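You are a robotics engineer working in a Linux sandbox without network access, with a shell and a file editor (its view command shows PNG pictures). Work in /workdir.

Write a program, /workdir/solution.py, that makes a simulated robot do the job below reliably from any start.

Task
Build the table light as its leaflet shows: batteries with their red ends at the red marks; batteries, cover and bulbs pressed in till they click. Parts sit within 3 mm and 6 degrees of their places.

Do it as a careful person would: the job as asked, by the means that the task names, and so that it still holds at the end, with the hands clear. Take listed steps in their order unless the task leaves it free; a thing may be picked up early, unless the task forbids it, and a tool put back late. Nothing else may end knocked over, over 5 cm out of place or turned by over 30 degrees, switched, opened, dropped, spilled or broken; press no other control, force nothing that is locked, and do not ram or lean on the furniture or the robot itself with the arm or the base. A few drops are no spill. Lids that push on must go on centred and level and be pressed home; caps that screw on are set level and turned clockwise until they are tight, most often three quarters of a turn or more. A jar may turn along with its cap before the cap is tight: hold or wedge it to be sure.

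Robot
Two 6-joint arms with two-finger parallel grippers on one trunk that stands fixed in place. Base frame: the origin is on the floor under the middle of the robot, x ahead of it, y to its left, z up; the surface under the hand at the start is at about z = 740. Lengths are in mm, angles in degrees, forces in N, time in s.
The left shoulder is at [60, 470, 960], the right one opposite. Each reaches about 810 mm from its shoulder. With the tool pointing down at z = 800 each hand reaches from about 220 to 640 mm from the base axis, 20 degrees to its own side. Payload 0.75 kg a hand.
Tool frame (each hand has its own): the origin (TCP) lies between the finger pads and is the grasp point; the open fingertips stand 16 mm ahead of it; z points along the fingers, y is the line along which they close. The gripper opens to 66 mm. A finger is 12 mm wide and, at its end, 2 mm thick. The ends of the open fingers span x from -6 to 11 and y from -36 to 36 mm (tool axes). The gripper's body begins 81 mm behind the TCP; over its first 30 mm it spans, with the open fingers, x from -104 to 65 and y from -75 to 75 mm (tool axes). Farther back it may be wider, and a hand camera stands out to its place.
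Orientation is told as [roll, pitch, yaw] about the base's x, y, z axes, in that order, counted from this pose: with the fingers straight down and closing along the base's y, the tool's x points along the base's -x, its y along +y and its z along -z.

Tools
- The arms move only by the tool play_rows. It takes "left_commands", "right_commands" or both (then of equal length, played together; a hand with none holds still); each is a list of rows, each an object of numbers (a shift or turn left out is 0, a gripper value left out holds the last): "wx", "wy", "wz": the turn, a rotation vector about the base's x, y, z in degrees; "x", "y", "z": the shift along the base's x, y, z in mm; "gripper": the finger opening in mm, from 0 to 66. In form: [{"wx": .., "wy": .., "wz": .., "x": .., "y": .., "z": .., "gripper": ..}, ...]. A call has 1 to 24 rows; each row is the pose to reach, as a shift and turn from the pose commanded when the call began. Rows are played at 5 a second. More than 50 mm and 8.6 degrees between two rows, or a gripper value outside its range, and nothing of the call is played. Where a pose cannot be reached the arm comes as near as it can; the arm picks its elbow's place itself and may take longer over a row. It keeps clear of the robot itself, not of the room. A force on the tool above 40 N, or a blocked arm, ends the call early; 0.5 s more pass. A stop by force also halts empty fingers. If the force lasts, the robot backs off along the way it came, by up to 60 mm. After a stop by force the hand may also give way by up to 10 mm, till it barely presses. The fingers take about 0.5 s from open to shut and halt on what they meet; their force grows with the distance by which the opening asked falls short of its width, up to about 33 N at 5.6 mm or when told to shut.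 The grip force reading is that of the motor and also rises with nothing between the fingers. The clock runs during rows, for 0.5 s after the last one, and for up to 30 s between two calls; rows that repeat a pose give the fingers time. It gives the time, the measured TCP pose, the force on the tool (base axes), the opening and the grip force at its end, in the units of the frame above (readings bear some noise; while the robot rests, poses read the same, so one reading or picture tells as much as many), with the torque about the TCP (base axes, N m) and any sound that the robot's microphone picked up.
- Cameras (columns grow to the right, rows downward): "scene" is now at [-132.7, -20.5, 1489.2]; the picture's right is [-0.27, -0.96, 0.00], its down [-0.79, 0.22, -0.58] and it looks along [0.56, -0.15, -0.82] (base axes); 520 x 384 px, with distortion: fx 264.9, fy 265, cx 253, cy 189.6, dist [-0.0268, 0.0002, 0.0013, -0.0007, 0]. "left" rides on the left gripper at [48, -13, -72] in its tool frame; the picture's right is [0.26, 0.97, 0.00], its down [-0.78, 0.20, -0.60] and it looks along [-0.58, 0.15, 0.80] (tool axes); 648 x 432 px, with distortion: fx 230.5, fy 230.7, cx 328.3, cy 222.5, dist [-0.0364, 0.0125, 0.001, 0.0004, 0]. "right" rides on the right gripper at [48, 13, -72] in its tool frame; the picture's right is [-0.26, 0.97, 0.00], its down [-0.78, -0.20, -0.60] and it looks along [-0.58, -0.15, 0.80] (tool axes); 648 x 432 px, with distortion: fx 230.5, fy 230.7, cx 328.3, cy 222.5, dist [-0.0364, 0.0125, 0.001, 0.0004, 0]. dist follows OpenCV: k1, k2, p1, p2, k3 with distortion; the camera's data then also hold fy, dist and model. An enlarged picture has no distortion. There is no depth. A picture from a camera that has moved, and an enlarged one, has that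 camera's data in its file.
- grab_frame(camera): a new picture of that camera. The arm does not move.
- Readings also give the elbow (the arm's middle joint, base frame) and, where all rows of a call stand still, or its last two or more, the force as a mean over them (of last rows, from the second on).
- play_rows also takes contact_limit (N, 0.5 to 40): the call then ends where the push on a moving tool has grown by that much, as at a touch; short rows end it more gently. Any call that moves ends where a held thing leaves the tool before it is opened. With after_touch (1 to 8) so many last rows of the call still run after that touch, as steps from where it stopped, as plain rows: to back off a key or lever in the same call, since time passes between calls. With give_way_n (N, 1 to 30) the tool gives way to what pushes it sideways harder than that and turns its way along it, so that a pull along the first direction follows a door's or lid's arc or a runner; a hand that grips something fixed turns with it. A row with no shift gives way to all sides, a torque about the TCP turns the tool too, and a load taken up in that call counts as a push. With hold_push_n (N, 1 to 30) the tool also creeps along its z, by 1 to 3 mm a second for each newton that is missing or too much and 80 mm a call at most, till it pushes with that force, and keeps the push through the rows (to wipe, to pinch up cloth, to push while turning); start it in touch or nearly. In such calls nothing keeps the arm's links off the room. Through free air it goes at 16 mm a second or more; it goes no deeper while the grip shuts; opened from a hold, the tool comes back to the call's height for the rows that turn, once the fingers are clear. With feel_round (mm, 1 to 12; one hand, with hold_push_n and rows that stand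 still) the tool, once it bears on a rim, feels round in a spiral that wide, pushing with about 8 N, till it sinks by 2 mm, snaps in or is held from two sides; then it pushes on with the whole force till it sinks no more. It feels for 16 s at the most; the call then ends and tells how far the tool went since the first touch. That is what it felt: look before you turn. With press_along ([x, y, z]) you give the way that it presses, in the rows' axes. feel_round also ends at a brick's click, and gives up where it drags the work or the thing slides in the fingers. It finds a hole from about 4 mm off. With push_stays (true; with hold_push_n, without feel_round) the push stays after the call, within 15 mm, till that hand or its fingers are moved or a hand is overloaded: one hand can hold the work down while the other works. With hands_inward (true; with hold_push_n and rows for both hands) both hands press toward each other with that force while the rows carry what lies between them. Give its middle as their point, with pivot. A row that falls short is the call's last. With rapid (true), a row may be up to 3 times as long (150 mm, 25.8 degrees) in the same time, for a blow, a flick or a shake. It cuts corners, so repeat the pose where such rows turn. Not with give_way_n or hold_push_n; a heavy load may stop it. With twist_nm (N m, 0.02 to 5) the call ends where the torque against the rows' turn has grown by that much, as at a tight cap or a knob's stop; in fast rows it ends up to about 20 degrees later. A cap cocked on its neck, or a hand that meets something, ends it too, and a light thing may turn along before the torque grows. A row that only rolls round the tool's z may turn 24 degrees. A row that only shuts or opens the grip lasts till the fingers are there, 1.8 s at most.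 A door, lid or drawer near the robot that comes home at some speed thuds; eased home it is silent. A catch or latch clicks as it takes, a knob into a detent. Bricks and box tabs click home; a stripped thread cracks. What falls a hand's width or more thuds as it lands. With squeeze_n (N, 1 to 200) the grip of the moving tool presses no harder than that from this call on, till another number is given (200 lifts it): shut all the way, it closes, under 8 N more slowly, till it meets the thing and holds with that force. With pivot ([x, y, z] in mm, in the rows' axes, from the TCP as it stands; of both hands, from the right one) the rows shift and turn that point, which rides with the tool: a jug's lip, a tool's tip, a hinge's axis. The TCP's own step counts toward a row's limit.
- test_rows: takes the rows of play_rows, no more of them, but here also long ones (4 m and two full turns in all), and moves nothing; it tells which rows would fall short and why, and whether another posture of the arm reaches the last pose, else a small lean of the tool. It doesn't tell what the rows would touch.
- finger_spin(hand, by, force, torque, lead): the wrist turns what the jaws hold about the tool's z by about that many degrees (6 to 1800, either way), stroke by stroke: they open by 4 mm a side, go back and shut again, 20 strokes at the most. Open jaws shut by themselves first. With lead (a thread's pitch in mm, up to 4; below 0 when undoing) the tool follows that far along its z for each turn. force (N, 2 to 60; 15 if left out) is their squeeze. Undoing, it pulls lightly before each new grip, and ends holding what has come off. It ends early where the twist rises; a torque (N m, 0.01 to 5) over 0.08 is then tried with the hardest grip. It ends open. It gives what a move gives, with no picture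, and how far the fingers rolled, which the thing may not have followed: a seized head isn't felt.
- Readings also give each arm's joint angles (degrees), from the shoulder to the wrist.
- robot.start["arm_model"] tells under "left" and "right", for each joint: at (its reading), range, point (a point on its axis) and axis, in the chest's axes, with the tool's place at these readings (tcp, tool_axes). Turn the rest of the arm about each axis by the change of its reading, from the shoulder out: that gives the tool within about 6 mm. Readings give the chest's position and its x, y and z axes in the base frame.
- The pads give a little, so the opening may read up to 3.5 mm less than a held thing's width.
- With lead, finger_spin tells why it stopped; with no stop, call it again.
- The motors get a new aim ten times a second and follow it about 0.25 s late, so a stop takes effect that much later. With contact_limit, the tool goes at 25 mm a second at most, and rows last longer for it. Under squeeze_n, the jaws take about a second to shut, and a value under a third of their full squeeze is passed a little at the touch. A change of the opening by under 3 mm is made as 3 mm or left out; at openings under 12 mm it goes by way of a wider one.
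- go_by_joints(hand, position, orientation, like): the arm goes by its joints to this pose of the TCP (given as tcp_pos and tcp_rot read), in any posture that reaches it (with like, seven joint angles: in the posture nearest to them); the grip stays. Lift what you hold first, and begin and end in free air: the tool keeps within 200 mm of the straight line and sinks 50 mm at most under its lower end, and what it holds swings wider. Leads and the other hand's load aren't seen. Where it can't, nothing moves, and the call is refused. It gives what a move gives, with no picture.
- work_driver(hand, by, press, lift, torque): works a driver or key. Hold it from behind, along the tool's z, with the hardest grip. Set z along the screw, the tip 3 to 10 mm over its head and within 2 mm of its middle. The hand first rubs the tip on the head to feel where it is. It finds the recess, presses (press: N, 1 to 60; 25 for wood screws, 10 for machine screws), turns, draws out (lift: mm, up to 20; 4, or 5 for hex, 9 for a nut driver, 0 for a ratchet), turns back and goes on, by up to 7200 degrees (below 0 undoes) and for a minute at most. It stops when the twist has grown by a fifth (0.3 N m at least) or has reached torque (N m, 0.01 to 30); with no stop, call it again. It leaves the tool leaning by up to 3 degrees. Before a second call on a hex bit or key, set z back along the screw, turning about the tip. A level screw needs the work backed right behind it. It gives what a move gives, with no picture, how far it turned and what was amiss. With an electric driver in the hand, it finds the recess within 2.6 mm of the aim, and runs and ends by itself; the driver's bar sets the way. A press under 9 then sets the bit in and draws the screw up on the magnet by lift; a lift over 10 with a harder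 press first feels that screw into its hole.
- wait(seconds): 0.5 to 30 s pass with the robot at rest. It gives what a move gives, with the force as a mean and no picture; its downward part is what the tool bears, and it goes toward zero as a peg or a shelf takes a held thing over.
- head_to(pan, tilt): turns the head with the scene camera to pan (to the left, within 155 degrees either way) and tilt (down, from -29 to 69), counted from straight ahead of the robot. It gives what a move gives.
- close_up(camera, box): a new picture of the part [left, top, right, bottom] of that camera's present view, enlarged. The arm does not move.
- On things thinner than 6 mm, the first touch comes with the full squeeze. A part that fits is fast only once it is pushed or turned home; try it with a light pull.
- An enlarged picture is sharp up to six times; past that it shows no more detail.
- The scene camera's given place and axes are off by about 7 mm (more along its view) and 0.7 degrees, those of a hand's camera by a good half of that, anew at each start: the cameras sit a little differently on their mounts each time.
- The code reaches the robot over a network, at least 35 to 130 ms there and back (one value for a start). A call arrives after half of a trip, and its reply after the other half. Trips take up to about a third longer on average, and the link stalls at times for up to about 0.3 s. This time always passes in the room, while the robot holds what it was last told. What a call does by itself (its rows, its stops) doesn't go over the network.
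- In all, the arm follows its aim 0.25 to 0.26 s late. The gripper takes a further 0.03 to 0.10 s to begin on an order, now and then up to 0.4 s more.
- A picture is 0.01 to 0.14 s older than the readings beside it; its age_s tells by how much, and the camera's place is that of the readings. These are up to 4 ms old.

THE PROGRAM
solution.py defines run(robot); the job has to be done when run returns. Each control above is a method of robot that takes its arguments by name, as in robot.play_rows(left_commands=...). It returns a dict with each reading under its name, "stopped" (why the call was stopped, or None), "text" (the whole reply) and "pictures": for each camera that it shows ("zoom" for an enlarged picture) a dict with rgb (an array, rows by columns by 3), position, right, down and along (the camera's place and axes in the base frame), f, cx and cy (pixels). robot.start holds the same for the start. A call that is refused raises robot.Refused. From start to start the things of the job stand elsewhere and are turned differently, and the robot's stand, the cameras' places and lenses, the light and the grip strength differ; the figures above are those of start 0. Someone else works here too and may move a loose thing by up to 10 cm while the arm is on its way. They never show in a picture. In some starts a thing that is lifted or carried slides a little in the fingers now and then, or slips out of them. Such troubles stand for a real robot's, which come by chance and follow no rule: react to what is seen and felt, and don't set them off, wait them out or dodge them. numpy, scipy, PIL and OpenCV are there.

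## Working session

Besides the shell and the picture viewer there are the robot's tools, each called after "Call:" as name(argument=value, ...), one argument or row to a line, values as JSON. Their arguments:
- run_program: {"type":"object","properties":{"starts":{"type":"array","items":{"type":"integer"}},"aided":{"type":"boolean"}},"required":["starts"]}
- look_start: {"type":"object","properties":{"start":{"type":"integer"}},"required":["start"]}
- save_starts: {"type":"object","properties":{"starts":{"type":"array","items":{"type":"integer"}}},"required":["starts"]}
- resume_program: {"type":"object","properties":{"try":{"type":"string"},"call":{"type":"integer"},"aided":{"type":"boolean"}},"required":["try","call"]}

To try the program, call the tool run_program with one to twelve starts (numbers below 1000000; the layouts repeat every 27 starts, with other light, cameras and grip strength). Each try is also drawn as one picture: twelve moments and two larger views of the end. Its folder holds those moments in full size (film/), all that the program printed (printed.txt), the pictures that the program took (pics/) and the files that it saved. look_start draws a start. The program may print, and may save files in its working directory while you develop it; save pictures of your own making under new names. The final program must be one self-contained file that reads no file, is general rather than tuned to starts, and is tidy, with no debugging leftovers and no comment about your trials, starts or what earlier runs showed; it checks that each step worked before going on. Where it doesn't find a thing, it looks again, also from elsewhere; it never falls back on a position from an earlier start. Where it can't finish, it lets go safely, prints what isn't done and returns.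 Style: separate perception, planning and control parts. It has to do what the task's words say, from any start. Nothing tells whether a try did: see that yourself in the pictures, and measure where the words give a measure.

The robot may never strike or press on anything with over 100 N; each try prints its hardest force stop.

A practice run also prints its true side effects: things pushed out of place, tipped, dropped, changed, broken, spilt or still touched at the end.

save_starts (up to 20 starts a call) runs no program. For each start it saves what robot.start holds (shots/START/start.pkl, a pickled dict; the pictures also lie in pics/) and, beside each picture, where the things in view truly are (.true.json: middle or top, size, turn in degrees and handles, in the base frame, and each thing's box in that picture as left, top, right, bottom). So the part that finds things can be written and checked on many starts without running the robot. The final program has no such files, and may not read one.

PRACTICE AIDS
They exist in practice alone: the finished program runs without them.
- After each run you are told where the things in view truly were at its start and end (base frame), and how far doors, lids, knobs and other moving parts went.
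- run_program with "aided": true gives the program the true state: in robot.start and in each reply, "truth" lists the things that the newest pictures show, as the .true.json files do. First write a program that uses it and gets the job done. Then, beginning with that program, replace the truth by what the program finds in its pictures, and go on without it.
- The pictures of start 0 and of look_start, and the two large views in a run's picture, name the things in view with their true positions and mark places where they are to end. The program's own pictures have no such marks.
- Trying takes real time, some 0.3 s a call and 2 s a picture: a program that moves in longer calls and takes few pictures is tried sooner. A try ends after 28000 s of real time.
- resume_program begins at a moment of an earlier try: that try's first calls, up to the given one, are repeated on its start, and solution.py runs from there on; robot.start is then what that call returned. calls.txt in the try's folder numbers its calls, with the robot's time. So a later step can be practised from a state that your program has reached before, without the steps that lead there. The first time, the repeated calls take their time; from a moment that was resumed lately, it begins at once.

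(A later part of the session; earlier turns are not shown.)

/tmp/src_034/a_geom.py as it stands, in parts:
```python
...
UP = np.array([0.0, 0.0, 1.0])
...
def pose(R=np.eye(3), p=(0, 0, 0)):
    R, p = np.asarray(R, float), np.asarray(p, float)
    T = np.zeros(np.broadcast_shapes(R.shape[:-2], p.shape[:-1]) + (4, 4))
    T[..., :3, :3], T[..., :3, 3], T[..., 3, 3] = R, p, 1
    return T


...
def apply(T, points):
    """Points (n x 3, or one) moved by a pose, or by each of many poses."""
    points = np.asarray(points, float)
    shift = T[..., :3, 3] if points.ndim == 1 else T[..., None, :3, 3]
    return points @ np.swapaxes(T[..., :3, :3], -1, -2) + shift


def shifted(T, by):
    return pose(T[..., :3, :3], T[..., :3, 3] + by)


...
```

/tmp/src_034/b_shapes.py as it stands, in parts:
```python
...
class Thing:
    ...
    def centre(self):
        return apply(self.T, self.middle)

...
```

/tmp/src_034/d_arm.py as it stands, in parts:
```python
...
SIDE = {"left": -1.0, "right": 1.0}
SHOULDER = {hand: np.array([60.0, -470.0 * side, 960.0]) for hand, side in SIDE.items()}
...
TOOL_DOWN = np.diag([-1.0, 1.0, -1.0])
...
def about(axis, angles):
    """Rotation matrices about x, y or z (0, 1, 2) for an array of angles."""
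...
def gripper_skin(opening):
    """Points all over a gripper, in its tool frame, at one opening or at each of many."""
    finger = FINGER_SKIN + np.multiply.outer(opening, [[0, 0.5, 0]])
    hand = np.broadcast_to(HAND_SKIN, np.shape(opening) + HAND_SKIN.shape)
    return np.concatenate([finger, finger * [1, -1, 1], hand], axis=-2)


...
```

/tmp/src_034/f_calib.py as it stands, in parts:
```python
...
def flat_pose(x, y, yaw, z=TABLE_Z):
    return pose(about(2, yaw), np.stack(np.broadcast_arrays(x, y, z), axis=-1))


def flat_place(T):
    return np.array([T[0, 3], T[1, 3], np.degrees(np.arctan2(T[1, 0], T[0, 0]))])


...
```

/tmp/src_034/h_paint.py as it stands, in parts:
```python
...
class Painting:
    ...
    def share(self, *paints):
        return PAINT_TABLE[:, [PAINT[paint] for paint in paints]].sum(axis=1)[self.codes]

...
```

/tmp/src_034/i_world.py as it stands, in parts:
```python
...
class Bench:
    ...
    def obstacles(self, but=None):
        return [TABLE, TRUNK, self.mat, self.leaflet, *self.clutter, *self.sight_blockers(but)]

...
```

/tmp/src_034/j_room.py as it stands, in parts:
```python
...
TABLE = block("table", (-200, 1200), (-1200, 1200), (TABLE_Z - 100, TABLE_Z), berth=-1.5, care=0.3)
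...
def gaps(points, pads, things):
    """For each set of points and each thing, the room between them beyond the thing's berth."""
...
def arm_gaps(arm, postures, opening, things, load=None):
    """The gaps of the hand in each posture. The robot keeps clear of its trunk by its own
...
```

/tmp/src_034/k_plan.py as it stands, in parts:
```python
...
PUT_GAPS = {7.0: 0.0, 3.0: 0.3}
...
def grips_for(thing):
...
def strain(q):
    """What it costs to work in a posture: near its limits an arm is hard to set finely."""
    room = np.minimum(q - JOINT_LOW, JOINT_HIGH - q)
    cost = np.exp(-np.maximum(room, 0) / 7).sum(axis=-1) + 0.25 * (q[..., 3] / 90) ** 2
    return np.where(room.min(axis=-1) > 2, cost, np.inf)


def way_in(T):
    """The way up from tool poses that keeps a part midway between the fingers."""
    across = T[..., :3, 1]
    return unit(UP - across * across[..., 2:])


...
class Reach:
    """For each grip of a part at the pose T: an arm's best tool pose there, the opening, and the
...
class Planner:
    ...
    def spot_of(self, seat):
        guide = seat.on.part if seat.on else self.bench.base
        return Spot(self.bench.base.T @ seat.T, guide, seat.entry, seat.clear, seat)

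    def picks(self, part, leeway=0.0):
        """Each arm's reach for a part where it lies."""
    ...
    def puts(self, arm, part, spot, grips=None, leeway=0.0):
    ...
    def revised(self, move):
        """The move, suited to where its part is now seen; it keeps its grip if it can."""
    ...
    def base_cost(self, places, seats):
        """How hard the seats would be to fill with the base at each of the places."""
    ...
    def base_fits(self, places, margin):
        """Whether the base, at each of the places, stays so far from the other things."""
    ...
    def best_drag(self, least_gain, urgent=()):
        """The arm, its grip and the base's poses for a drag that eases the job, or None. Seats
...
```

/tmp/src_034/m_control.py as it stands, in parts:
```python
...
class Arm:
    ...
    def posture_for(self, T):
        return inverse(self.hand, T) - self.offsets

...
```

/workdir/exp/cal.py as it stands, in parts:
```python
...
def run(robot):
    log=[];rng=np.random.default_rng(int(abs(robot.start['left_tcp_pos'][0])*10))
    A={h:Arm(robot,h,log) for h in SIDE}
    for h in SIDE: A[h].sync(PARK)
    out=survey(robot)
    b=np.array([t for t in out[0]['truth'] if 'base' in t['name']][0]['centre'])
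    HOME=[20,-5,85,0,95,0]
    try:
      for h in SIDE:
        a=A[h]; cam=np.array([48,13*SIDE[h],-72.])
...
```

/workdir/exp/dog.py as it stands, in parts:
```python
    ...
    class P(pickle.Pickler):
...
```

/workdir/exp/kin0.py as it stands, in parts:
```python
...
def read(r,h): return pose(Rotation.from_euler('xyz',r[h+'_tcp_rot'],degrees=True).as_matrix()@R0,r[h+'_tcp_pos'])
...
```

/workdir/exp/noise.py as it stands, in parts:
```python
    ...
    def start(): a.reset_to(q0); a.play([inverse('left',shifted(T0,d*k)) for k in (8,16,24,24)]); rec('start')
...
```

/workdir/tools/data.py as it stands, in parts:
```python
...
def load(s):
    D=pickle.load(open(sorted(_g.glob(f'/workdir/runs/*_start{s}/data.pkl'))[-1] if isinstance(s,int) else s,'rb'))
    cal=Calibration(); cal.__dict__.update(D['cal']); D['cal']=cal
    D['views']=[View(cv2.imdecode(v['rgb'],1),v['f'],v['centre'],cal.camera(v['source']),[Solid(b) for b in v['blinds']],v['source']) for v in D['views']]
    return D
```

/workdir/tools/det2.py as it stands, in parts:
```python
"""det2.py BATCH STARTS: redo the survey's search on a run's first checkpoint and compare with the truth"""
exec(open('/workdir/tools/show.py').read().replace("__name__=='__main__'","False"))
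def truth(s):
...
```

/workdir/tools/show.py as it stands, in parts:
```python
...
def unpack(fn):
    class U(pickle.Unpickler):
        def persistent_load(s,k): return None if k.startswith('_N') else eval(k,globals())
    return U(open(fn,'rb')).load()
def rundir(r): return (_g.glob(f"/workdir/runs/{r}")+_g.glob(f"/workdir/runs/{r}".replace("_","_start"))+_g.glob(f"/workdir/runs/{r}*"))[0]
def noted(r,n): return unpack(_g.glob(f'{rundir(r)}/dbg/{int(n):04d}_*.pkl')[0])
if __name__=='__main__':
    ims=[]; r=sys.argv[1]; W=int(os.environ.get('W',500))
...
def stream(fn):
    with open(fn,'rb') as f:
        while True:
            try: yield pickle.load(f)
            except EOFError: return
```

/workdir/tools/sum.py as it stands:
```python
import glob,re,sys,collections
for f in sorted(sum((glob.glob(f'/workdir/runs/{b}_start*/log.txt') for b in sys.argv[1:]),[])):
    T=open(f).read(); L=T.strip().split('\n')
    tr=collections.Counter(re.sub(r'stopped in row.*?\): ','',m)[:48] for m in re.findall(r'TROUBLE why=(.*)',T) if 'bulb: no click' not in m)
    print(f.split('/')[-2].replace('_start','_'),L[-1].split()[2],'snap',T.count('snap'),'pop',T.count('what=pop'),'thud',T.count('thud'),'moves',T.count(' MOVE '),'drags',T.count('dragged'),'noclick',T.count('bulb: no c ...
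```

```bash
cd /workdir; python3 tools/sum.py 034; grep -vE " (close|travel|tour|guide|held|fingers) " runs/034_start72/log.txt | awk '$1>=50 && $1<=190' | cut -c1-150
```

```text
034_48 1260s snap 8 pop 0 thud 0 moves 17 drags 1 noclick 3 {'UPSET no way is found to bring a blue shade to i': 4}
034_49 1744s snap 8 pop 0 thud 4 moves 24 drags 1 noclick 4 {'stem: not found where it was': 1, 'bulb: it slipped out of the fingers': 1}
034_51 1401s snap 8 pop 0 thud 0 moves 24 drags 1 noclick 4 {'stem: not found where it was': 1}
034_53 1002s snap 8 pop 0 thud 0 moves 20 drags 0 noclick 1 {'the grip missed': 1}
034_54 1244s snap 8 pop 0 thud 0 moves 23 drags 2 noclick 3 {'the fingers met something on the way down': 1}
034_56 1278s snap 8 pop 0 thud 0 moves 22 drags 1 noclick 2 {'bulb: it gave way under the fingers': 1, 'stem: not found where it was': 3}
034_64 1130s snap 8 pop 0 thud 0 moves 19 drags 1 noclick 1 {'base: not found where it was': 1}
034_68 1115s snap 8 pop 0 thud 0 moves 19 drags 0 noclick 1 {}
034_70 1107s snap 8 pop 0 thud 0 moves 20 drags 1 noclick 1 {}
034_72 654s snap 1 pop 0 thud 0 moves 3 drags 1 noclick 0 {'the fingers met something on the way down': 1, 'battery: not found where it was': 1, 'UPSET no way is found to bring a battery to its ': 3}
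034_94 1230s snap 8 pop 0 thud 0 moves 21 drags 1 noclick 1 {'stem: not found where it was': 1, 'stem: it does not go in': 1, 'blue shade: not found where it was': 1}
034_98 1434s snap 8 pop 0 thud 0 moves 21 drags 1 noclick 5 {'base: not found where it was': 1, 'bulb: it gave way under the fingers': 1}
53 c48 58s search missing={} doubtful=yellow[ 417. -216.]0.51 bulb[517. 115.]0.55 bulb[585. 304.]0.52 bulb[497. 350.]0.35
57 c51 94s search missing={} doubtful=yellow[ 417. -216.]0.51 bulb[517. 115.]0.55 bulb[585. 304.]0.52 bulb[497. 350.]0.34
60 c54 107s dragfrom share=0.87 d=[-0.2 0.1 0.7 0.1 0.1 -0.1] at=[531.7 -54 11.5] to=[402 -24.4 86.5]
70 c63 117s grip miss=[0.5 -0.1 -0.7 -0.7 0.9 -0.2] width=21.60 f=[-2.7 -2.4 3.0] ff=29.00
71 c65 126s dragged off=[2.7 -2.3 2.1 -0.2 -0.1 -0.5] f=[-4.3 -4.2 -1.3] w=21.80
72 c79 134s base share=0.88 place=[405.6 -21.5 82.1]
73 c79 134s MOVE part=battery at=[656 347 755] arm=left cost=1.15 to=[433 -22 779] seat=True
76 c81 138s loose share=0.93 n=148 like=0.81
77 c81 138s inspect d=[-0.8 1.7 0.0 1.2 0.2 -0.3] over=-0.90 grip=[0.0 90 0.0] w=14.00 open=26.00 cost=1.19
88 c90 149s grip miss=[1.1 -1.3 2.7 -0.1 -0.7 0.7] width=12.70 f=[-9.1 1.3 3.5] ff=29.30
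101 c99 164s lined miss=[-0.1 -0.1 10.0 0.3 -0.1 -0.2] f=[1.4 -1.7 1.7] q=[51.7 60.4 40.5 -1.5 74.6 -45.8]
103 c101 166s enter N=3.00 miss=[-0.7 0.4 5.2 0.2 0.0 -0.3] f=[-1.3 0.9 2.8] click=0
104 c102 167s heard what=snap
105 c102 167s press N=5.84 miss=[-0.1 0.4 1.0 0.5 0.3 -0.3] f=[-5.3 5.9 7.5] click=1 w=12.70
106 c105 172s MOVE part=battery at=[675 149 755] arm=left cost=6.51 to=[403 262 774] seat=False
109 c107 176s loose share=0.96 n=156 like=0.93
110 c107 176s inspect d=[1.0 2.4 -0.2 1.3 0.2 1.3] over=0.13 grip=[0.0 -70 0.0] w=14.00 open=20.00 cost=10.28
113 c109 180s loose share=0.93 n=188 like=0.92
114 c109 180s inspect d=[-0.8 -0.8 0.0 -0.1 0.0 -1.0] over=-0.03 grip=[0.0 -70 0.0] w=14.00 open=20.00 cost=9.36
127 c120 192s grip miss=[1.1 -2.4 6.0 -1.2 -2.4 -0.1] width=18.60 f=[-5.6 2.2 12.1] ff=0.00
129 c133 198s base share=0.84 place=[405.8 -21.5 82.1]
130 c133 198s mat name=tray share=0.93 d=[0.7 -1.4 0.0]
131 c133 198s MOVE part=battery at=[676 149 755] arm=left cost=4.64 to=[425 -78 779] seat=True
134 c135 204s loose share=0.14 n=160 like=0.08
137 c137 206s loose share=0.18 n=156 like=0.08
138 c137 206s TROUBLE why=battery: not found where it was
139 c148 211s base share=0.84 place=[405.7 -21.4 82.1]
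143 c150 214s search missing={} doubtful=yellow[ 417. -217.]0.51 bulb[517. 115.]0.55 bulb[586. 302.]0.52 bulb[498. 348.]0.34
147 c152 217s search missing={} doubtful=yellow[ 417. -217.]0.51 bulb[517. 115.]0.55 bulb[586. 302.]0.52 bulb[498. 350.]0.53
148 c163 221s base share=0.83 place=[405.7 -21.4 82.1]
173 c180 246s search missing={} doubtful=stem[496. 204.]0.54 red sh[ 340. -245.]0.51 yellow[ 417. -215.]0.40 bulb[498. 350.]0.52
177 c182 261s search missing={} doubtful=stem[496. 204.]0.54 red sh[ 340. -245.]0.51 bulb[498. 350.]0.52 yellow[ 417. -215.]0.39
178 c193 267s base share=0.83 place=[405.8 -21.5 82.1]
```

```bash
cd /workdir; W=375 python3 tools/show.py 034_72 109 113 129 134 137 139; python3 - <<'E'
exec(open('/workdir/tools/show.py').read().replace("__name__=='__main__'","False"))
last=None
for n,c,a,r in stream(rundir('034_72')+'/dbg/calls.pkl'):
    if 104<=n<=150 and r.get('truth'):
        s=[(np.round(t.get('middle_mm') or [v for k,v in t.items() if 'middle' in k][0]).tolist()) for t in r['truth'] if t['name']=='battery']
        if s!=last: print(n,c,s)
        last=s
    if 110<=n<=124 and 'left_tcp_pos' in r: print(' ',n,r['left_tcp_pos'],r['left_tcp_rot'],r['left_ft_force'],r['left_width'])
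E
grep -E "search" runs/034_start72/log.txt | tail -3 | cut -c1-150; grep -n "def on_bench" -A6 src/*.py
```

```text
371 c374 598s search missing={} doubtful=yellow[ 418. -215.]0.37 bulb[497. 350.]0.45
397 c402 634s search missing={} doubtful=yellow[ 417. -216.]0.39 bulb[498. 350.]0.49
401 c404 654s search missing={} doubtful=bulb[498. 350.]0.49 yellow[ 418. -216.]0.34
src/i_find.py:32:def on_bench(point):
src/i_find.py-33-    return 150 < point[0] < 800 and abs(point[1]) < 720
src/i_find.py-34-
src/i_find.py-35-
src/i_find.py-36-def tidy_mask(mask, close, erase):
src/i_find.py-37-    """The mask with gaps of so many pixels closed, and then specks of so many erased."""
src/i_find.py-38-    mask = mask.astype(np.uint8)Traceback (most recent call last):
  File "<stdin>", line 5, in <module>
IndexError: list index out of range
```

View /workdir/v/a.png

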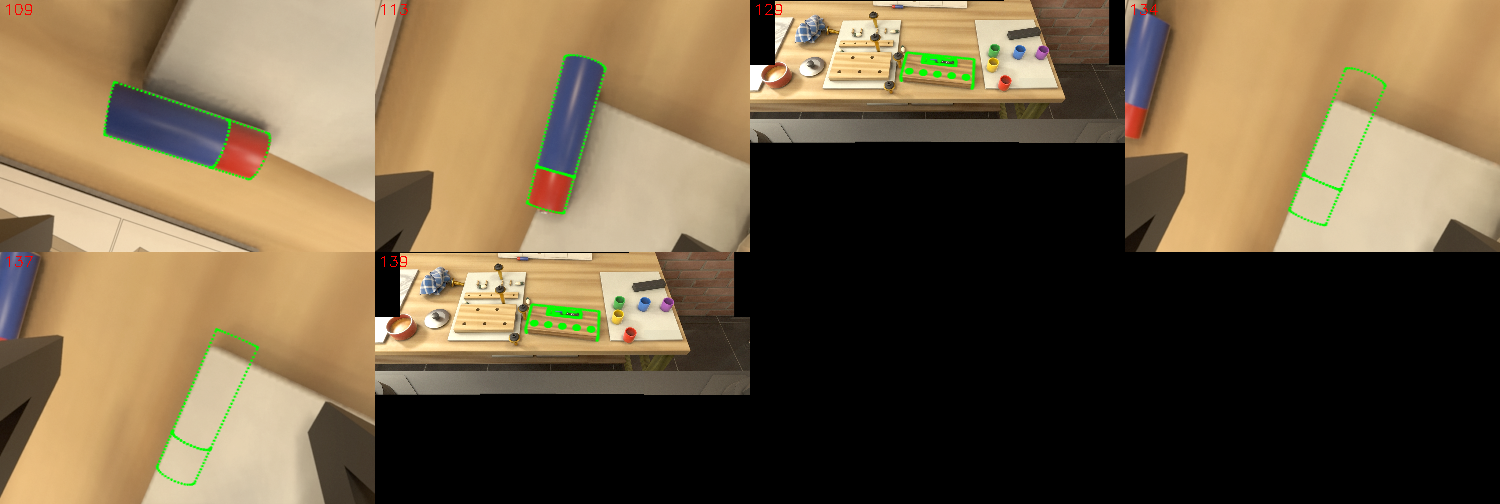

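```bash
cd /workdir; cat src/j_room.py; sed -n 1,60p src/d_arm.py; cat exp/dog.py | sed -n 1,75p; ls runs/034_start72/dbg | grep state
```

```text
# ======================================================================================
# Planning, part 1: the room, and ways through it
# ======================================================================================

FAR = 40.0
HAND_PAD = 6.0
WRIST_RADIUS = 36.0
TRANSIT_ROOM = 18.0


def block(name, xs, ys, zs, T=np.eye(4), berth=0.0, care=1.0):
    return Thing(name, Blocks([], plain=[(xs, ys, zs)]), T, berth, care)


TABLE = block("table", (-200, 1200), (-1200, 1200), (TABLE_Z - 100, TABLE_Z), berth=-1.5, care=0.3)
ARM_MOUNTS = [((0, front), (y - half, y + half), (858, top))
              for y in (-470, 470) for front, half, top in ((142, 72, 925), (110, 55, 990))]
TRUNK = Thing("trunk", Blocks([], plain=[((-300, 181), (-620, 620), (700, 858)), *ARM_MOUNTS]), np.eye(4), 1.0, 0.3)


def arm_points(arm, postures, opening, load=None):
    """Points over the hand, its wrist and a load (given in the tool frame) for each posture,
    and how far each point is to stay from things."""
    elbow, wrist, _, T = links(arm.hand, postures + arm.offsets)
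    skin = gripper_skin(opening)
    pads = np.r_[np.zeros(2 * len(FINGER_SKIN)), np.full(len(HAND_SKIN), HAND_PAD)]
    if load is not None:
        skin, pads = np.vstack([skin, load]), np.r_[pads, np.zeros(len(load))]
    forearm = wrist[:, None] + np.linspace(0, 0.6, 6)[:, None] * (elbow - wrist)[:, None]
    return np.concatenate([apply(T, skin), forearm], axis=1), np.r_[pads, np.full(6, WRIST_RADIUS)]


def gaps(points, pads, things):
    """For each set of points and each thing, the room between them beyond the thing's berth."""
    room = np.full((len(points), len(things)), FAR)
    lo, hi = points.min(axis=1) - WRIST_RADIUS, points.max(axis=1) + WRIST_RADIUS
    for k, thing in enumerate(things):
        corners = apply(thing.T, thing.corners)
        near_lo, near_hi = corners.min(axis=0) - FAR - thing.berth, corners.max(axis=0) + FAR + thing.berth
        sets = np.flatnonzero(np.all((hi > near_lo) & (lo < near_hi), axis=1))
        if len(sets):
            part = points[sets]
            i, j = np.nonzero(np.all((part > near_lo) & (part < near_hi), axis=2))
            np.minimum.at(room[:, k], sets[i], thing.distance(part[i, j]) - pads[j] - thing.berth)
    return room


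def arm_gaps(arm, postures, opening, things, load=None):
    """The gaps of the hand in each posture. The robot keeps clear of its trunk by its own
    readings, so that gap is also taken as the robot reckons it."""
    room = gaps(*arm_points(arm, postures, opening, load), things)
    if TRUNK in things:
        said = apply(forward(arm.hand, postures), gripper_skin(opening)[..., 2 * len(FINGER_SKIN) - 40:, :])
        k = things.index(TRUNK)
        room[:, k] = np.minimum(room[:, k], gaps(said, np.full(said.shape[1], 3.0), [TRUNK])[:, 0])
    return room


def crowding(room, things):
    """What it costs to come so near to the things; without bound where one would be touched."""
    care = np.array([thing.care for thing in things])
    cost = (care * np.exp(-np.maximum(room, 0) / 5.0)).sum(axis=1)
    return np.where(room.min(axis=1) < 0, np.inf, cost)


def in_steps(hand, postures, mm, degrees):
    """The path through the postures, straight in the joints, cut into steps no longer than given."""
    path = [np.asarray(postures[0], float)]
    for a, b in zip(postures, postures[1:]):
        fine = np.linspace(a, b, 41)
        T = forward(hand, fine)
        shift = np.linalg.norm(np.diff(T[:, :3, 3], axis=0), axis=1) / mm
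        trace = np.einsum("nij,nij->n", T[1:, :3, :3], T[:-1, :3, :3])
        turn = np.degrees(np.arccos(np.clip((trace - 1) / 2, -1, 1))) / degrees
        swing = np.abs(b - a).max() / 40 / (1.5 * degrees)
        done = np.r_[0, np.cumsum(np.maximum(np.maximum(shift, turn), swing) + 1e-9)]
        marks = np.linspace(0, done[-1], int(np.ceil(done[-1])) + 1)[1:]
        path += [a + (b - a) * share for share in np.interp(marks, done, np.linspace(0, 1, 41))]


def raised(arm, q, height):
    """The posture with the tool so much higher, drawn in if the arm is too short for that."""
    T = arm.tool_at(q)
    inward = unit((SHOULDER[arm.hand] - T[:3, 3]) * [1, 1, 0])
    for share in (0.0, 0.25, 0.5, -0.3):
        higher = arm.posture_for(shifted(T, height * (UP + share * inward)))
        if joint_room(higher) > -3 and np.abs(higher - q).max() < 20 + 0.25 * height:
            return higher
    return q - [0, height / 9, 0, 0, 0, 0]


def route(arm, goal, things, opening, load=None):
    """Postures that lead from the arm's to the goal, and the least room along them."""
    def room_along(postures):
        path = in_steps(arm.hand, postures, 12, 4)
        return arm_gaps(arm, path, opening, things, load).min(axis=1), path

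    start, best = arm.q, (-np.inf, None)
    ends = arm_gaps(arm, np.array([start, goal]), opening, things, load).min(axis=1)
    lifts = [(0, 0), (0, 50), (50, 0), (50, 50), (50, 110), (110, 50), (110, 110), (180, 180)]
    ways = [[start, raised(arm, start, a), raised(arm, goal, b), goal] for a, b in lifts]
    ways.append([start, raised(arm, start, 130), READY, raised(arm, goal, 130), goal])
    for way in ways:
        way = [q for i, q in enumerate(way) if i == 0 or np.abs(q - way[i - 1]).max() > 0.05]
        if len(way) < 2:
            return [goal], ends.min()
        room, path = room_along(way)
        gone = np.r_[0, np.cumsum(np.linalg.norm(np.diff(forward(arm.hand, path)[:, :3, 3], axis=0), axis=1))]
        wanted = np.minimum(ends[0] + 0.12 * gone, ends[1] + 0.12 * (gone[-1] - gone)) - 2
        spare = (room - np.minimum(wanted, TRANSIT_ROOM)).min()
        if spare > best[0]:
            best = (spare, way[1:], room.min())
        if spare >= 0:
            break
    return best[1:]


def viewpoints(arm, target, distance, lean):
    """Postures from which the hand's camera sees the target from above, leaning by up to so much."""
    sight = unit([-0.2, -0.05 * SIDE[arm.hand], 1.0])
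    R = np.array([rot(tilt * about(2, around)[0]) @ about(2, roll) @ TOOL_DOWN
                  for tilt in np.linspace(0, lean, 3) for around in range(0, 360, 45 if tilt else 360)
                  for roll in range(0, 360, 24)])
    q = arm.posture_for(pose(R, target - R @ (arm.mount[:3, 3] + distance * sight)))
    return q[joint_room(q) > 6]


def in_sight(arm, postures, points, opening):
    """For each posture, which of the points the hand's camera sees past its fingers."""
    local = apply(inv(arm.tool_at(postures) @ arm.mount), points)
    slopes = local[..., :2] / np.maximum(local[..., 2:], 1.0)
    seen = (np.abs(slopes[..., 0]) < 0.95) & (slopes[..., 1] > -0.93) & (slopes[..., 1] < 0.4)
    for blind in finger_blinds(arm.mount, opening):
        seen[seen] = ~blind.hides(local[seen], np.zeros(3), 0.0)
    return seen


# ======================================================================================
# The arms and grippers: geometry (six joint angles q, in degrees)
# ======================================================================================

SIDE = {"left": -1.0, "right": 1.0}
SHOULDER = {hand: np.array([60.0, -470.0 * side, 960.0]) for hand, side in SIDE.items()}
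UPPER_ARM = np.array([59.55, 0.0, 300.0])
FOREARM = 300.0
WRIST_TO_TCP = 199.7
TOOL_DOWN = np.diag([-1.0, 1.0, -1.0])
FINGERTIP = 16.0
FULL_OPENING = 66.0

# The wrist is kept bent one way, so that no path crosses its singularity.
JOINT_LOW = np.array([-120.0, -95.0, 22.0, -168.0, 14.0, -168.0])
JOINT_HIGH = np.array([120.0, 70.5, 165.0, 168.0, 120.0, 168.0])
PARKED = np.array([-50.0, -25.0, 110.0, 0.0, 95.0, 0.0])
READY = np.array([20.0, -15.0, 88.0, 0.0, 95.0, 0.0])


def about(axis, angles):
    """Rotation matrices about x, y or z (0, 1, 2) for an array of angles."""
    angles = np.radians(np.asarray(angles, float))
    i, j = (axis + 1) % 3, (axis + 2) % 3
    R = np.zeros(angles.shape + (3, 3))
    R[..., axis, axis] = 1
    R[..., i, i] = R[..., j, j] = np.cos(angles)
    R[..., j, i] = np.sin(angles)
    R[..., i, j] = -R[..., j, i]
    return R


def links(hand, q):
    """The elbow, the wrist, the six joint axes and the tool's pose."""
    side, q = SIDE[hand], np.moveaxis(np.asarray(q, float), -1, 0)
    waist = about(2, side * q[0])
    elbow = SHOULDER[hand] + waist @ about(1, q[1]) @ UPPER_ARM
    forearm = waist @ about(1, q[1] + q[2]) @ about(2, side * q[3])
    wrist = elbow + FOREARM * forearm[..., 2]
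    tool = forearm @ about(1, q[4]) @ about(2, side * q[5])
    axes = [side * waist[..., 2], waist[..., 1], waist[..., 1],
            side * forearm[..., 2], forearm[..., 1], side * tool[..., 2]]
    return elbow, wrist, axes, pose(tool, wrist + WRIST_TO_TCP * tool[..., 2])


def forward(hand, q):
    return links(hand, q)[3]


def jacobian(hand, q, point):
    """The twist (mm, degrees) of a point that rides on the tool, for a degree of each joint."""
    elbow, wrist, axes, _ = links(hand, q)
    pivots = np.array([SHOULDER[hand], SHOULDER[hand], elbow, wrist, wrist, wrist])
    return np.c_[np.radians(np.cross(axes, point - pivots)), axes].T


def inverse(hand, T):
    """The joint angles for tool poses; a pose beyond reach gives a straight elbow."""


import os,pickle,io,time as _time
_N=dict(n=0,calls=0,t=0.)
np.set_printoptions(precision=2,suppress=True,linewidth=250)
def _fmt(v):
    if isinstance(v,np.ndarray): return '['+' '.join(f'{x:.1f}'.replace('.0','') if abs(x)>20 else f'{x:.1f}' for x in v.ravel())+']'
    return f'{v:.2f}' if isinstance(v,(float,np.floating)) else str(v)
def _pack(o):
    f=io.BytesIO(); names={id(v):k for k,v in globals().items() if isinstance(v,(type,Thing,Blocks,Turned)) and getattr(v,'__module__',__name__)==Thing.__module__}
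    names.update({id(v):f'STEMS[{k}]' for k,v in STEMS.items()}); names.update({id(v):f'SHADES["{k}"]' for k,v in SHADES.items()})
    class P(pickle.Pickler):
        def persistent_id(s,x):
            if isinstance(x,_Rec): return '_N["robot"]'
            return names.get(id(x))
        def reducer_override(s,x):
            if type(x) is View: return View,(x.rgb,x.f,x.centre,x.T,x.blinds,x.source)
            return NotImplemented
    P(f).dump(o); return f.getvalue()
def _unpack(fn):
    class U(pickle.Unpickler):
        def persistent_load(s,k): return eval(k,globals())
    return U(open(fn,'rb')).load()
def note(tag,view=None,things=(),others=(),**d):
    _N['n']+=1; n=_N['n']
    if tag=='TROUBLE' and 'no click here' not in d['why']:
        _N['bad']=_N.get('bad',0)+1
        if _N['bad']>MAXBAD: open('log.txt','a').write(f"GIVE UP {d}\n"); raise KeyboardInterrupt('too many troubles')
    if tag[0]=='~':
        with open('dbg/data.pkl','ab') as f: pickle.dump((n,tag,d),f)
        return
    with open('log.txt','a') as f: print(f"{n} c{_N['calls']} {_N['t']:.0f}s {tag} "+' '.join(f'{k}={_fmt(v)}' for k,v in d.items() if not isinstance(v,str) or v),file=f)
    if view is not None: open(f'dbg/{n:04d}_{tag}.pkl','wb').write(_pack(dict(view=view,things=list(things),others=list(others),d=d)))
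def checkpoint(b): open(f"dbg/state_{_N['calls']}.pkl",'wb').write(_pack(b))
class _Rec:
    def __init__(s,r): s._r=r; s.start=r.start; s.Refused=r.Refused
    def __getattr__(s,k):
        f=getattr(s._r,k)
        def g(**a):
            r=f(**a); _N['calls']+=1; _N['t']=r.get('time',_N['t'])
            with open('dbg/calls.pkl','ab') as h: pickle.dump((_N['calls'],k,a,{x:y for x,y in r.items() if x!='pictures'}),h)
            if r.get('stopped'): note('STOP',why=r['stopped'],text=r['text'])
            return r
        return g
_run=run
def run(robot):
    import signal,threading,sys; os.makedirs('dbg',exist_ok=True)
    def boom(*a): raise TimeoutError('watchdog')
    try: signal.signal(signal.SIGALRM,boom); signal.alarm(LIMIT)
    except Exception as e: print('no alarm',e)
    def die(): print('watchdog kill'); sys.stdout.flush(); os._exit(3)
    t=threading.Timer(LIMIT+30,die); t.daemon=True; t.start(); _N['robot']=robot=_Rec(robot)
    try:
        if RESUME:
            b=_unpack(RESUME); _N['calls']=int(RESUME.split('_')[-1][:-4]); resume(b)
        else: _run(robot)
    except KeyboardInterrupt as e: print(e)
    finally: t.cancel(); signal.alarm(0)
def resume(b):
    if not hasattr(b,'bench'):
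        b.bench=b.scout.bench; b.planner.base_weighed=None
        for a in b.crew.arms: a.misses=[]; a.astray=False
        for s in b.bench.seats: s.tolerance=.9 if 'shade' in s.name else .45
    for t in [*b.bench.parts,b.bench.base]:
        t.__dict__.setdefault('refusals',Counter())
    for s in b.bench.seats: s.rank=s.on.shape.length if s.name=='bulb' else 0
    for s in b.bench.seats: s.__dict__.setdefault('mute',False)
    b.scout.marks=[]
    for a in b.crew.arms: a.clicked=False
    try: b.build()
    except Trouble as t: print('Stopped',t)
    b.finish()
state_105.pkl
state_133.pkl
state_152.pkl
state_215.pkl
state_311.pkl
state_51.pkl
```

```bash
cd /workdir; cat > tools/st.py <<'E'
exec(open('/workdir/tools/show.py').read().replace("__name__=='__main__'","False"))
def state(r,n): return unpack(f'{rundir(r)}/dbg/state_{n}.pkl')
E
cat > /tmp/a.py <<'E'
exec(open('/workdir/tools/st.py').read())
b=state('034_72',105); P=b.planner; be=b.bench
bat=[p for p in be.loose if p.name=='battery'][0]
print(bat.centre,bat.T[:3,2],'leaflet',be.leaflet.T[:3,3],be.leaflet.berth,be.leaflet.care)
print([(t.name,t.centre.round()) for t in be.obstacles(bat) if np.linalg.norm(t.centre-bat.centre)<220])
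G=grips_for(bat); arm=P.arms[0]
for name,th in (('all',be.obstacles(bat)),('noleaf',[t for t in be.obstacles(bat) if t is not be.leaflet]),('table',[TABLE])):
  for gaps_ in ({6.:0},{3.:0}):
    r=Reach(arm,bat.shape,bat.T,G,gaps_,th); print(name,gaps_,r.costs.round(1))
r=Reach(arm,bat.shape,bat.T,G,{3.:0},be.obstacles(bat)); i=r.costs.argmin(); T=r.tools[i]; print(T.round(2),arm.posture_for(T))
for o in (20,26):
  for h in (0,5,12,45):
    g=arm_gaps(arm,arm.posture_for(shifted(T,h*way_in(T)))[None],o,be.obstacles(bat))[0]; print(o,h,[(t.name,round(x,1)) for t,x in zip(be.obstacles(bat),g) if x<10])
# reach map
for hand,a in zip(SIDE,P.arms):
  for y in (-200,0,150,300):
    out=[]
    for pitch in (0,15,30,45,60):
      xs=np.arange(500,900,5.); az=np.degrees(np.arctan2(y-SHOULDER[hand][1],xs-60))
      T=pose(about(2,az)@about(1,-pitch)@TOOL_DOWN,np.c_[xs,0*xs+y,0*xs+755]); ok=np.isfinite(strain(a.posture_for(T)))&np.isfinite(strain(a.posture_for(shifted(T,45*UP))))
      out.append(xs[ok].max() if ok.any() else 0)
    print(hand,y,out)
E
python3 /tmp/a.py; grep -n "CAUTION" -A8 src/b_shapes.py | head -40
```

```text
[675.32 148.78 754.91] [-0.16  0.99  0.  ] leaflet [777.57  57.79 737.45] 3.0 2.0
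[('tray', array([507., 259., 754.])), ('stem', array([496., 204., 798.])), ('stem', array([636., 233., 788.])), ('bulb', array([603., 152., 755.])), ('bulb', array([577., 225., 755.])), ('bulb', array([517., 115., 747.])), ('bulb', array([585., 304., 755.]))]
all {6.0: 0} [inf inf inf inf inf inf inf inf inf inf inf inf inf inf inf inf inf inf inf inf inf inf inf inf inf inf inf 1.7]
all {3.0: 0} [inf inf inf inf inf inf inf inf inf inf inf inf inf inf inf inf inf inf inf inf inf inf inf inf inf inf inf 1.7]
noleaf {6.0: 0} [inf inf inf inf inf inf inf inf inf inf inf inf inf inf inf inf inf inf inf inf inf inf inf inf inf inf inf 1.7]
noleaf {3.0: 0} [inf inf inf inf inf inf inf inf inf inf inf inf inf inf inf inf inf inf inf inf inf inf inf inf inf inf inf 1.7]
table {6.0: 0} [inf 1.  0.8 0.8 0.8 0.8 1.  1.  1.2 inf inf inf inf inf inf inf inf inf inf inf inf inf inf inf inf inf inf 0.7]
table {3.0: 0} [inf 1.  0.8 0.8 0.8 0.9 1.  1.  1.2 inf inf inf inf inf inf inf inf inf inf inf inf inf inf inf inf inf inf 0.7]
[[ -0.63  -0.16   0.76 668.36]
 [ -0.1    0.99   0.13 148.34]
 [ -0.77   0.    -0.64 765.31]
 [  0.     0.     0.     1.  ]] [ 37.66  67.96  46.71 -58.05  41.79  83.65]
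20 0 [('table', np.float64(10.0)), ('tray', np.float64(1.5)), ('stem', np.float64(5.4)), ('bulb', np.float64(8.7))]
20 5 [('tray', np.float64(6.5)), ('stem', np.float64(9.6))]
20 12 []
20 45 []
26 0 [('table', np.float64(10.0)), ('tray', np.float64(1.5)), ('stem', np.float64(5.4)), ('bulb', np.float64(8.5))]
26 5 [('tray', np.float64(6.5)), ('stem', np.float64(9.6))]
26 12 []
26 45 []
left -200 [0, 0, 0, 0, 0]
left 0 [0, np.float64(500.0), np.float64(560.0), np.float64(600.0), 0]
left 150 [np.float64(560.0), np.float64(620.0), np.float64(665.0), np.float64(700.0), 0]
left 300 [np.float64(630.0), np.float64(680.0), np.float64(725.0), np.float64(755.0), 0]
right -200 [np.float64(585.0), np.float64(645.0), np.float64(690.0), np.float64(720.0), 0]
right 0 [0, np.float64(500.0), np.float64(560.0), np.float64(600.0), 0]
right 150 [0, 0, 0, 0, 0]
right 300 [0, 0, 0, 0, 0]
200:CAUTION = {"stem": (2.0, 1.5), "leaflet": (3.0, 2.0), "mat": (-1.5, 0.3), "tray": (-1.0, 0.4), "base": (0.0, 0.3)}
201-
202-
203-class Thing:
204-    """A shape at a pose T. Berth is the room that has to stay round it; care, how much it
205-    matters to leave more; credit, how surely it is there; refusals, how often it would not click
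206-    in seats of each rank."""
207-
208-    def __init__(self, name, shape, T, berth=None, care=None):
--
210:        usual = CAUTION.get(name, (0.6, 0.5))
211-        self.berth, self.care = (usual[0] if berth is None else berth), (usual[1] if care is None else care)
212-        corners = np.vstack([solid.corners for solid in shape.solids])
213-        self.middle = (corners.min(axis=0) + corners.max(axis=0)) / 2
214-        self.reach = np.linalg.norm(corners - self.middle, axis=1).max()
215-        self.corners, self.credit, self.refusals = corners, 1.0, Counter()
216-
217-    @property
218-    def centre(self):
```

```bash
cd /workdir; grep -E "MOVE|drag|TROUBLE" runs/034_start48/log.txt | grep -v "no click" | cut -c1-140 | sed -n '1,3p;15,30p'; ls runs/034_start48/dbg | grep state | sort -t_ -k2 -n | tr '\n' ' '; python3 - <<'E'
import pickle
s=pickle.load(open('/workdir/shots/0/start.pkl','rb'))
for j in s['arm_model']['left'].get('joints',s['arm_model']['left']): print(j if not isinstance(j,dict) else j.get('range'),end=' ')
E
python3 -c "
import cv2
im=cv2.imread('/workdir/runs/034_start48/film.png'); print(im.shape)
h=im.shape[0]; cv2.imwrite('/workdir/v/a.png',cv2.resize(im[int(h*.55):],None,fx=.75,fy=.75))"
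```

```text
61 c55 115s dragfrom share=0.84 d=[-0.9 -1.0 0.3 0.2 0.1 -0.0] at=[512.6 -27.1 23.4] to=[450 4.2 -6.6]
78 c71 136s dragged off=[8.2 -6.0 -0.5 -0.4 -0.4 -0.5] f=[-3.4 -9.0 1.4] w=21.80
80 c85 144s MOVE part=battery at=[580 145 755] arm=left cost=1.27 to=[463 -27 779] seat=True
704 c594 810s MOVE part=bulb at=[350 366 755] arm=left cost=5.28 to=[362 32 804] seat=True
746 c638 858s MOVE part=red shade at=[601 -285 769] arm=right cost=0.25 to=[364 35 798] seat=True
813 c686 921s MOVE part=yellow shade at=[359 -408 768] arm=right cost=0.39 to=[413 30 818] seat=True
860 c718 965s MOVE part=purple shade at=[672 -234 768] arm=right cost=1.79 to=[512 24 818] seat=True
910 c755 1011s MOVE part=green shade at=[659 -300 769] arm=right cost=0.63 to=[462 28 838] seat=True
1009 c843 1105s TROUBLE why=UPSET no way is found to bring a blue shade to its place
1057 c900 1157s TROUBLE why=UPSET no way is found to bring a blue shade to its place
1107 c957 1209s TROUBLE why=UPSET no way is found to bring a blue shade to its place
1155 c1014 1260s TROUBLE why=UPSET no way is found to bring a blue shade to its place
state_52.pkl state_115.pkl state_163.pkl state_202.pkl state_230.pkl state_259.pkl state_290.pkl state_321.pkl state_396.pkl state_467.pkl state_517.pkl state_562.pkl state_594.pkl state_638.pkl state_686.pkl state_718.pkl state_755.pkl state_805.pkl state_843.pkl state_900.pkl state_957.pkl at range point axis slides tcp tool_axes (1000, 1280, 3)
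```

View /workdir/v/a.png

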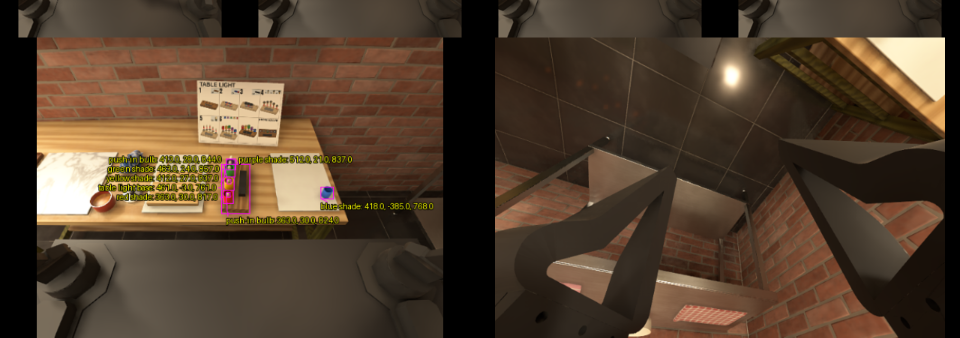

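```bash
cd /workdir; cat > /tmp/a.py <<'E'
exec(open('/workdir/tools/st.py').read())
import time
s=pickle.load(open('/workdir/shots/0/start.pkl','rb')); print(np.round(s['arm_model']['left']['range']).tolist())
for n in (52,638,805):
    b=state('034_48',n); P=b.planner; be=b.bench
    seat=b.steps[4][4]; sh=[p for p in be.loose if p.shape is seat.shape][0]
    print('state',n,flat_place(be.base.T).round(),'tray',be.tray.centre.round(),'mat',be.mat.centre.round())
    if n>52:
      for lw in (0,2.5):
        for arm in P.arms:
            r=Reach(arm,sh.shape,P.spot_of(seat).T,grips_for(sh),PUT_GAPS,be.obstacles(but=sh),P.spot_of(seat).hover,lw)
            print(' ',lw,arm.hand,r.costs.round(1),P.puts(arm,sh,P.spot_of(seat),leeway=lw).costs.round(1))
      print('  picks',[p.costs.round(1) for p in P.picks(sh)])
    here=flat_place(be.base.T); middle=(be.tray.centre[1]+be.mat.centre[1])/2
    places=np.array([(x,y,here[2]+t) for x in np.arange(330,max(here[0],450)+1,24) for y in middle+np.arange(-100,101,20) for t in range(-90,91,15)])
    places=places[P.base_fits(flat_pose(*places.T),9)]
    seats=[s for s in be.seats if s.part is None]+(2*[seat] if n==805 else [])
    c=P.base_cost(flat_pose(*places.T),seats); o=np.argsort(c)[:5]
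    print('  here',P.base_cost(be.base.T[None],seats).round(1),'best',[(places[i].round().tolist(),c[i].round(1)) for i in o],len(places))
    print('  per seat',[P.base_cost(be.base.T[None],[s]).round(1)[0] for s in seats])
    t=time.time(); d=P.best_drag(1.0,urgent=[seat] if n==805 else ()); print('  drag',d and (d[0].hand,flat_place(d[2][-1]).round()),round(time.time()-t))
    G=grips_for(be.base); sk=apply(be.base.T@np.array([g.T for g in G]),gripper_skin(G[0].width+10))
    print('  room',gaps(sk,np.zeros(sk.shape[1]),[TABLE]+[p for p in be.riders if p.name!='cover']).min(axis=1).round())
E
python3 /tmp/a.py 2>&1 | sed 's/np.float64//g'
```

```text
[[-175.0, 175.0], [-104.0, 70.0], [0.0, 0.0], [2.0, 178.0], [-175.0, 175.0], [-105.0, 126.0], [-175.0, 175.0]]
state 52 [513. -27.  23.] tray [506. 265. 754.] mat [ 513. -296.  744.]
  here [11.6] best [([426.0, -16.0, 98.0], (2.6)), ([426.0, -16.0, 113.0], (3.0)), ([426.0, -16.0, -67.0], (3.2)), ([450.0, -16.0, 98.0], (3.3)), ([450.0, 4.0, -7.0], (3.4))] 98
  per seat [(2.7), (3.0), (0.3), (0.1), (0.1), (0.1), (0.2), (0.4), (0.2), (0.2), (0.2), (0.2), (0.2), (0.0), (0.0), (0.2), (0.5), (3.0)]
  drag ('right', array([450.,   4.,  -7.])) 1
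  room [14. 33. 33. 34. 35. 36. 35. 34. 33. 33. 33. 14. 33. 33. 34. 35. 36. 35. 34. 33. 33. 33. 14. 33. 33. 34. 35. 36. 35. 34. 33. 33. 33.]
state 638 [462.   1.  -4.] tray [506. 264. 754.] mat [ 512. -297.  744.]
  0 left [inf inf inf inf 2.5 2.1 2.3 inf inf inf 2.5 2. ] [inf inf inf inf 3.1 inf inf inf inf inf 2.5 2.1]
  0 right [inf inf inf inf 4.4 2.2 2.4 inf inf inf inf 2.1] [inf inf inf inf inf inf inf inf inf inf inf 2.2]
  2.5 left [inf inf inf inf 1.6 1.5 1.6 2.3 inf 1.3 1.8 1.5] [inf inf inf inf 2.2 inf inf inf inf 1.3 1.9 1.5]
  2.5 right [inf inf inf inf 2.  1.6 1.7 2.8 inf inf 2.5 1.5] [inf inf inf inf inf inf inf inf inf inf 2.6 1.6]
  picks [array([inf, inf, inf, inf, inf, inf, inf, inf, inf, inf, inf, inf]), array([0. , 0.1, 0.1, 0.1, 0.1, 0.2, 0.3, inf, 0. , 0. , 0.1, inf])]
  here [1.1] best [([378.0, -36.0, 86.0], (0.1)), ([402.0, -36.0, 86.0], (0.1)), ([378.0, -16.0, 86.0], (0.1)), ([450.0, -96.0, -4.0], (0.1)), ([426.0, -36.0, 86.0], (0.2))] 49
  per seat [(0.0), (0.0), (0.2), (0.3), (0.6)]
  drag None 0
  room [-5. -4. -5. -5. -5. -4. -5. -5. -5. -4. -5. -5. -3. -4. -3. -3. -2. -2. -1. -1. -4. -4. -3. -4. -3. -2. -3. -2. -3. -5. -5. -3. -4.]
state 805 [461.   0.  -4.] tray [506. 264. 754.] mat [ 513. -297.  744.]
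  0 left [inf inf inf inf inf inf inf inf inf inf inf inf] [inf inf inf inf inf inf inf inf inf inf inf inf]
  0 right [inf inf inf inf inf inf inf inf inf inf inf inf] [inf inf inf inf inf inf inf inf inf inf inf inf]
  2.5 left [inf inf inf inf inf inf inf 3.1 inf inf inf inf] [inf inf inf inf inf inf inf inf inf inf inf inf]
  2.5 right [inf inf inf inf inf inf inf 4.5 inf inf inf inf] [inf inf inf inf inf inf inf inf inf inf inf inf]
  picks [array([inf, inf, inf, inf, inf, inf, inf, inf, inf, inf, inf, inf]), array([0. , 0. , 0. , 0.1, 0.1, 0.1, 0.2, inf, 0. , 0. , 0.1, inf])]
  here [1.8] best [([378.0, -16.0, -94.0], (0.0)), ([402.0, -36.0, -94.0], (0.0)), ([378.0, -36.0, -94.0], (0.0)), ([402.0, -16.0, -94.0], (0.0)), ([426.0, -36.0, -94.0], (0.0))] 49
  per seat [(0.6), (0.6), (0.6)]
  drag None 0
  room [-12. -12. -12. -12. -12. -13. -13. -12. -12. -12. -12. -12. -16. -11. -12. -12. -12. -12. -12. -11. -12. -12.  -3.  -4. -11. -12. -12. -12. -12. -13. -12. -12. -14.]
```

```bash
cd /workdir
cat > tools/picks.py <<'E'
import glob,re,sys,collections,numpy as np
S=collections.defaultdict(lambda:[0,0])
for f in sorted(sum((glob.glob(f'/workdir/runs/{b}_start*/log.txt') for b in sys.argv[1:]),[])):
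    L=open(f).read().split('\n'); run=f.split('/')[-2].replace('_start','_'); place=None; drag=False; last=''
    for i,l in enumerate(L):
        m=re.search(r'MOVE part=(\w+)',l)
        if m: part=m.group(1); part=part if part in('bulb','stem','battery','cover') else 'shade'; ins=None; last=part
        m=re.search(r' inspect .* w=([\d.]+) open=([\d.]+) cost=([\d.]+)',l)
        if m: ins=[float(x) for x in m.groups()]
        if 'dragfrom' in l: drag=True; ins=None
        if ' grip miss' in l and ins:
            bad=any('TROUBLE' in k and ('met some' in k or 'grip missed' in k or 'slipped' in k or 'left the tool' in k) for k in L[i+1:i+6])
            k=(part,ins[0],round((ins[1]-ins[0])/2,1)); S[k][0]+=1; S[k][1]+=bad; ins=None
        m=re.search(r' base share.*place=\[(.*)\]',l)
        if m:
            p=np.array(m.group(1).split(),float)
            if place is not None and not drag and np.hypot(*(p-place)[:2])>15: print('base jump',run,l.split()[2],last,(p-place).round())
            place=p; drag=False
for k in sorted(S): print(k,S[k])
E
python3 tools/picks.py 032 033 034
```

```text
base jump 034_49 943s bulb [-16.  23.  -4.]
('battery', 14.0, 1.5) [1, 0]
('battery', 14.0, 3.0) [7, 1]
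('battery', 14.0, 6.0) [68, 1]
('battery', 50.2, 6.0) [4, 0]
('bulb', 13.4, 3.0) [4, 0]
('bulb', 13.4, 6.0) [2, 0]
('bulb', 15.0, 1.5) [8, 0]
('bulb', 15.0, 3.0) [24, 2]
('bulb', 15.0, 6.0) [169, 5]
('bulb', 39.1, 1.5) [3, 1]
('bulb', 39.1, 3.0) [6, 4]
('bulb', 39.1, 6.0) [26, 5]
('cover', 29.0, 6.0) [34, 0]
('shade', 37.5, 6.0) [155, 1]
('stem', 14.8, 1.5) [1, 1]
('stem', 14.8, 6.0) [5, 0]
('stem', 39.0, 3.0) [2, 0]
('stem', 39.0, 6.0) [179, 0]
```

```bash
cd /workdir; for f in runs/03[34]_start*/log.txt; do awk -v R=$(echo $f | sed 's/runs.//;s/_start/_/;s/.log.txt//') '/ MOVE /{on=0; mv=$0} / inspect .*w=39.10/{on=1;k=0} on&&/ grip miss/{sub(/.*at=/,"",mv); printf "%s %s %s | ", R,$1,mv; g=$0; sub(/.*miss=/,"",g); sub(/ f=.*/,"",g); printf "%s",g; on=2} on==2&&/ held /&&k==0{h=$0; sub(/.*d=/,"",h); printf " | %s",h; k=1} on==2&&/TROUBLE/{t=$0; sub(/.*why=/,"",t); printf " !! %s", substr(t,length(t)>60?50:1,30); on=3} END{print ""}' $f | sed 's/\(03[34]_\)/\n\1/g' | grep .; done | sed 's/arm=//;s/seat=//;s/cost=/c/;s/width=//' | cut -c1-200
```

```text
033_52 760 False | [1.9 0.5 -0.2 0.5 1.0 -0.2] 38.00 | [-0.2 0.1 -0.9 -0.6 0.3 -1.0] w=38.00
033_55 724 False | [1.4 -1.0 -0.7 0.6 0.6 0.4] 38.00 | [0.1 0.3 -0.2 2.5 -0.1 -0.0] w=38.00
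033_55 812 False | [1.0 -1.8 0.2 0.9 0.2 -0.2] 38.20 | [0.7 0.1 -0.9 -0.3 -0.1 -0.6] w=38.20
033_85 981 False | [-0.3 0.1 1.1 0.2 0.9 -0.4] 38.00 | [0.2 -0.0 -0.2 -0.3 0.3 -0.5] w=38.00 !! ): the held thing left the too
034_49 965 False | [-2.3 0.1 -2.6 -0.0 0.5 -0.8] 37.70 | [1.2 0.0 0.3 3.4 0.9 -1.5] w=37.70
034_49 1154 False | [-0.3 1.0 0.1 -0.6 -0.4 -1.3] 37.70 | [0.2 -0.0 -0.8 -0.5 0.3 -0.9] w=37.70
034_51 876 False | [0.5 0.8 0.8 -0.9 -0.4 0.1] 38.10 | [0.2 0.0 -0.6 0.1 0.2 0.3] w=38.10
034_53 664 False | [-1.0 -0.6 -0.5 0.1 0.5 0.5] 38.10 | [-0.1 0.1 0.2 -1.6 -0.1 -0.2] w=38.10
034_64 735 False | [0.2 0.2 0.3 -0.4 -0.4 0.3] 38.10 | [-0.0 0.2 -0.9 1.7 0.8 0.0] w=38.10
034_68 581 False | [-0.2 -0.7 -0.2 -0.8 0.1 -0.4] 38.00 | [-0.7 -0.0 -0.1 0.7 -0.2 -1.1] w=38.00
034_70 681 False | [-0.6 0.6 -0.0 -0.2 0.5 -0.6] 38.20 | [0.0 -0.0 0.2 -0.1 0.0 -0.2] w=38.20
034_98 810 False | [0.4 -1.7 0.7 -1.0 -0.0 -0.3] 38.00 | [0.9 0.2 -1.1 1.4 0.8 -0.3] w=38.00
034_98 982 False | [2.6 0.4 0.5 -0.7 -0.7 -0.1] 38.00 | [0.2 0.2 -0.6 3.7 1.1 -1.0] w=38.00
```

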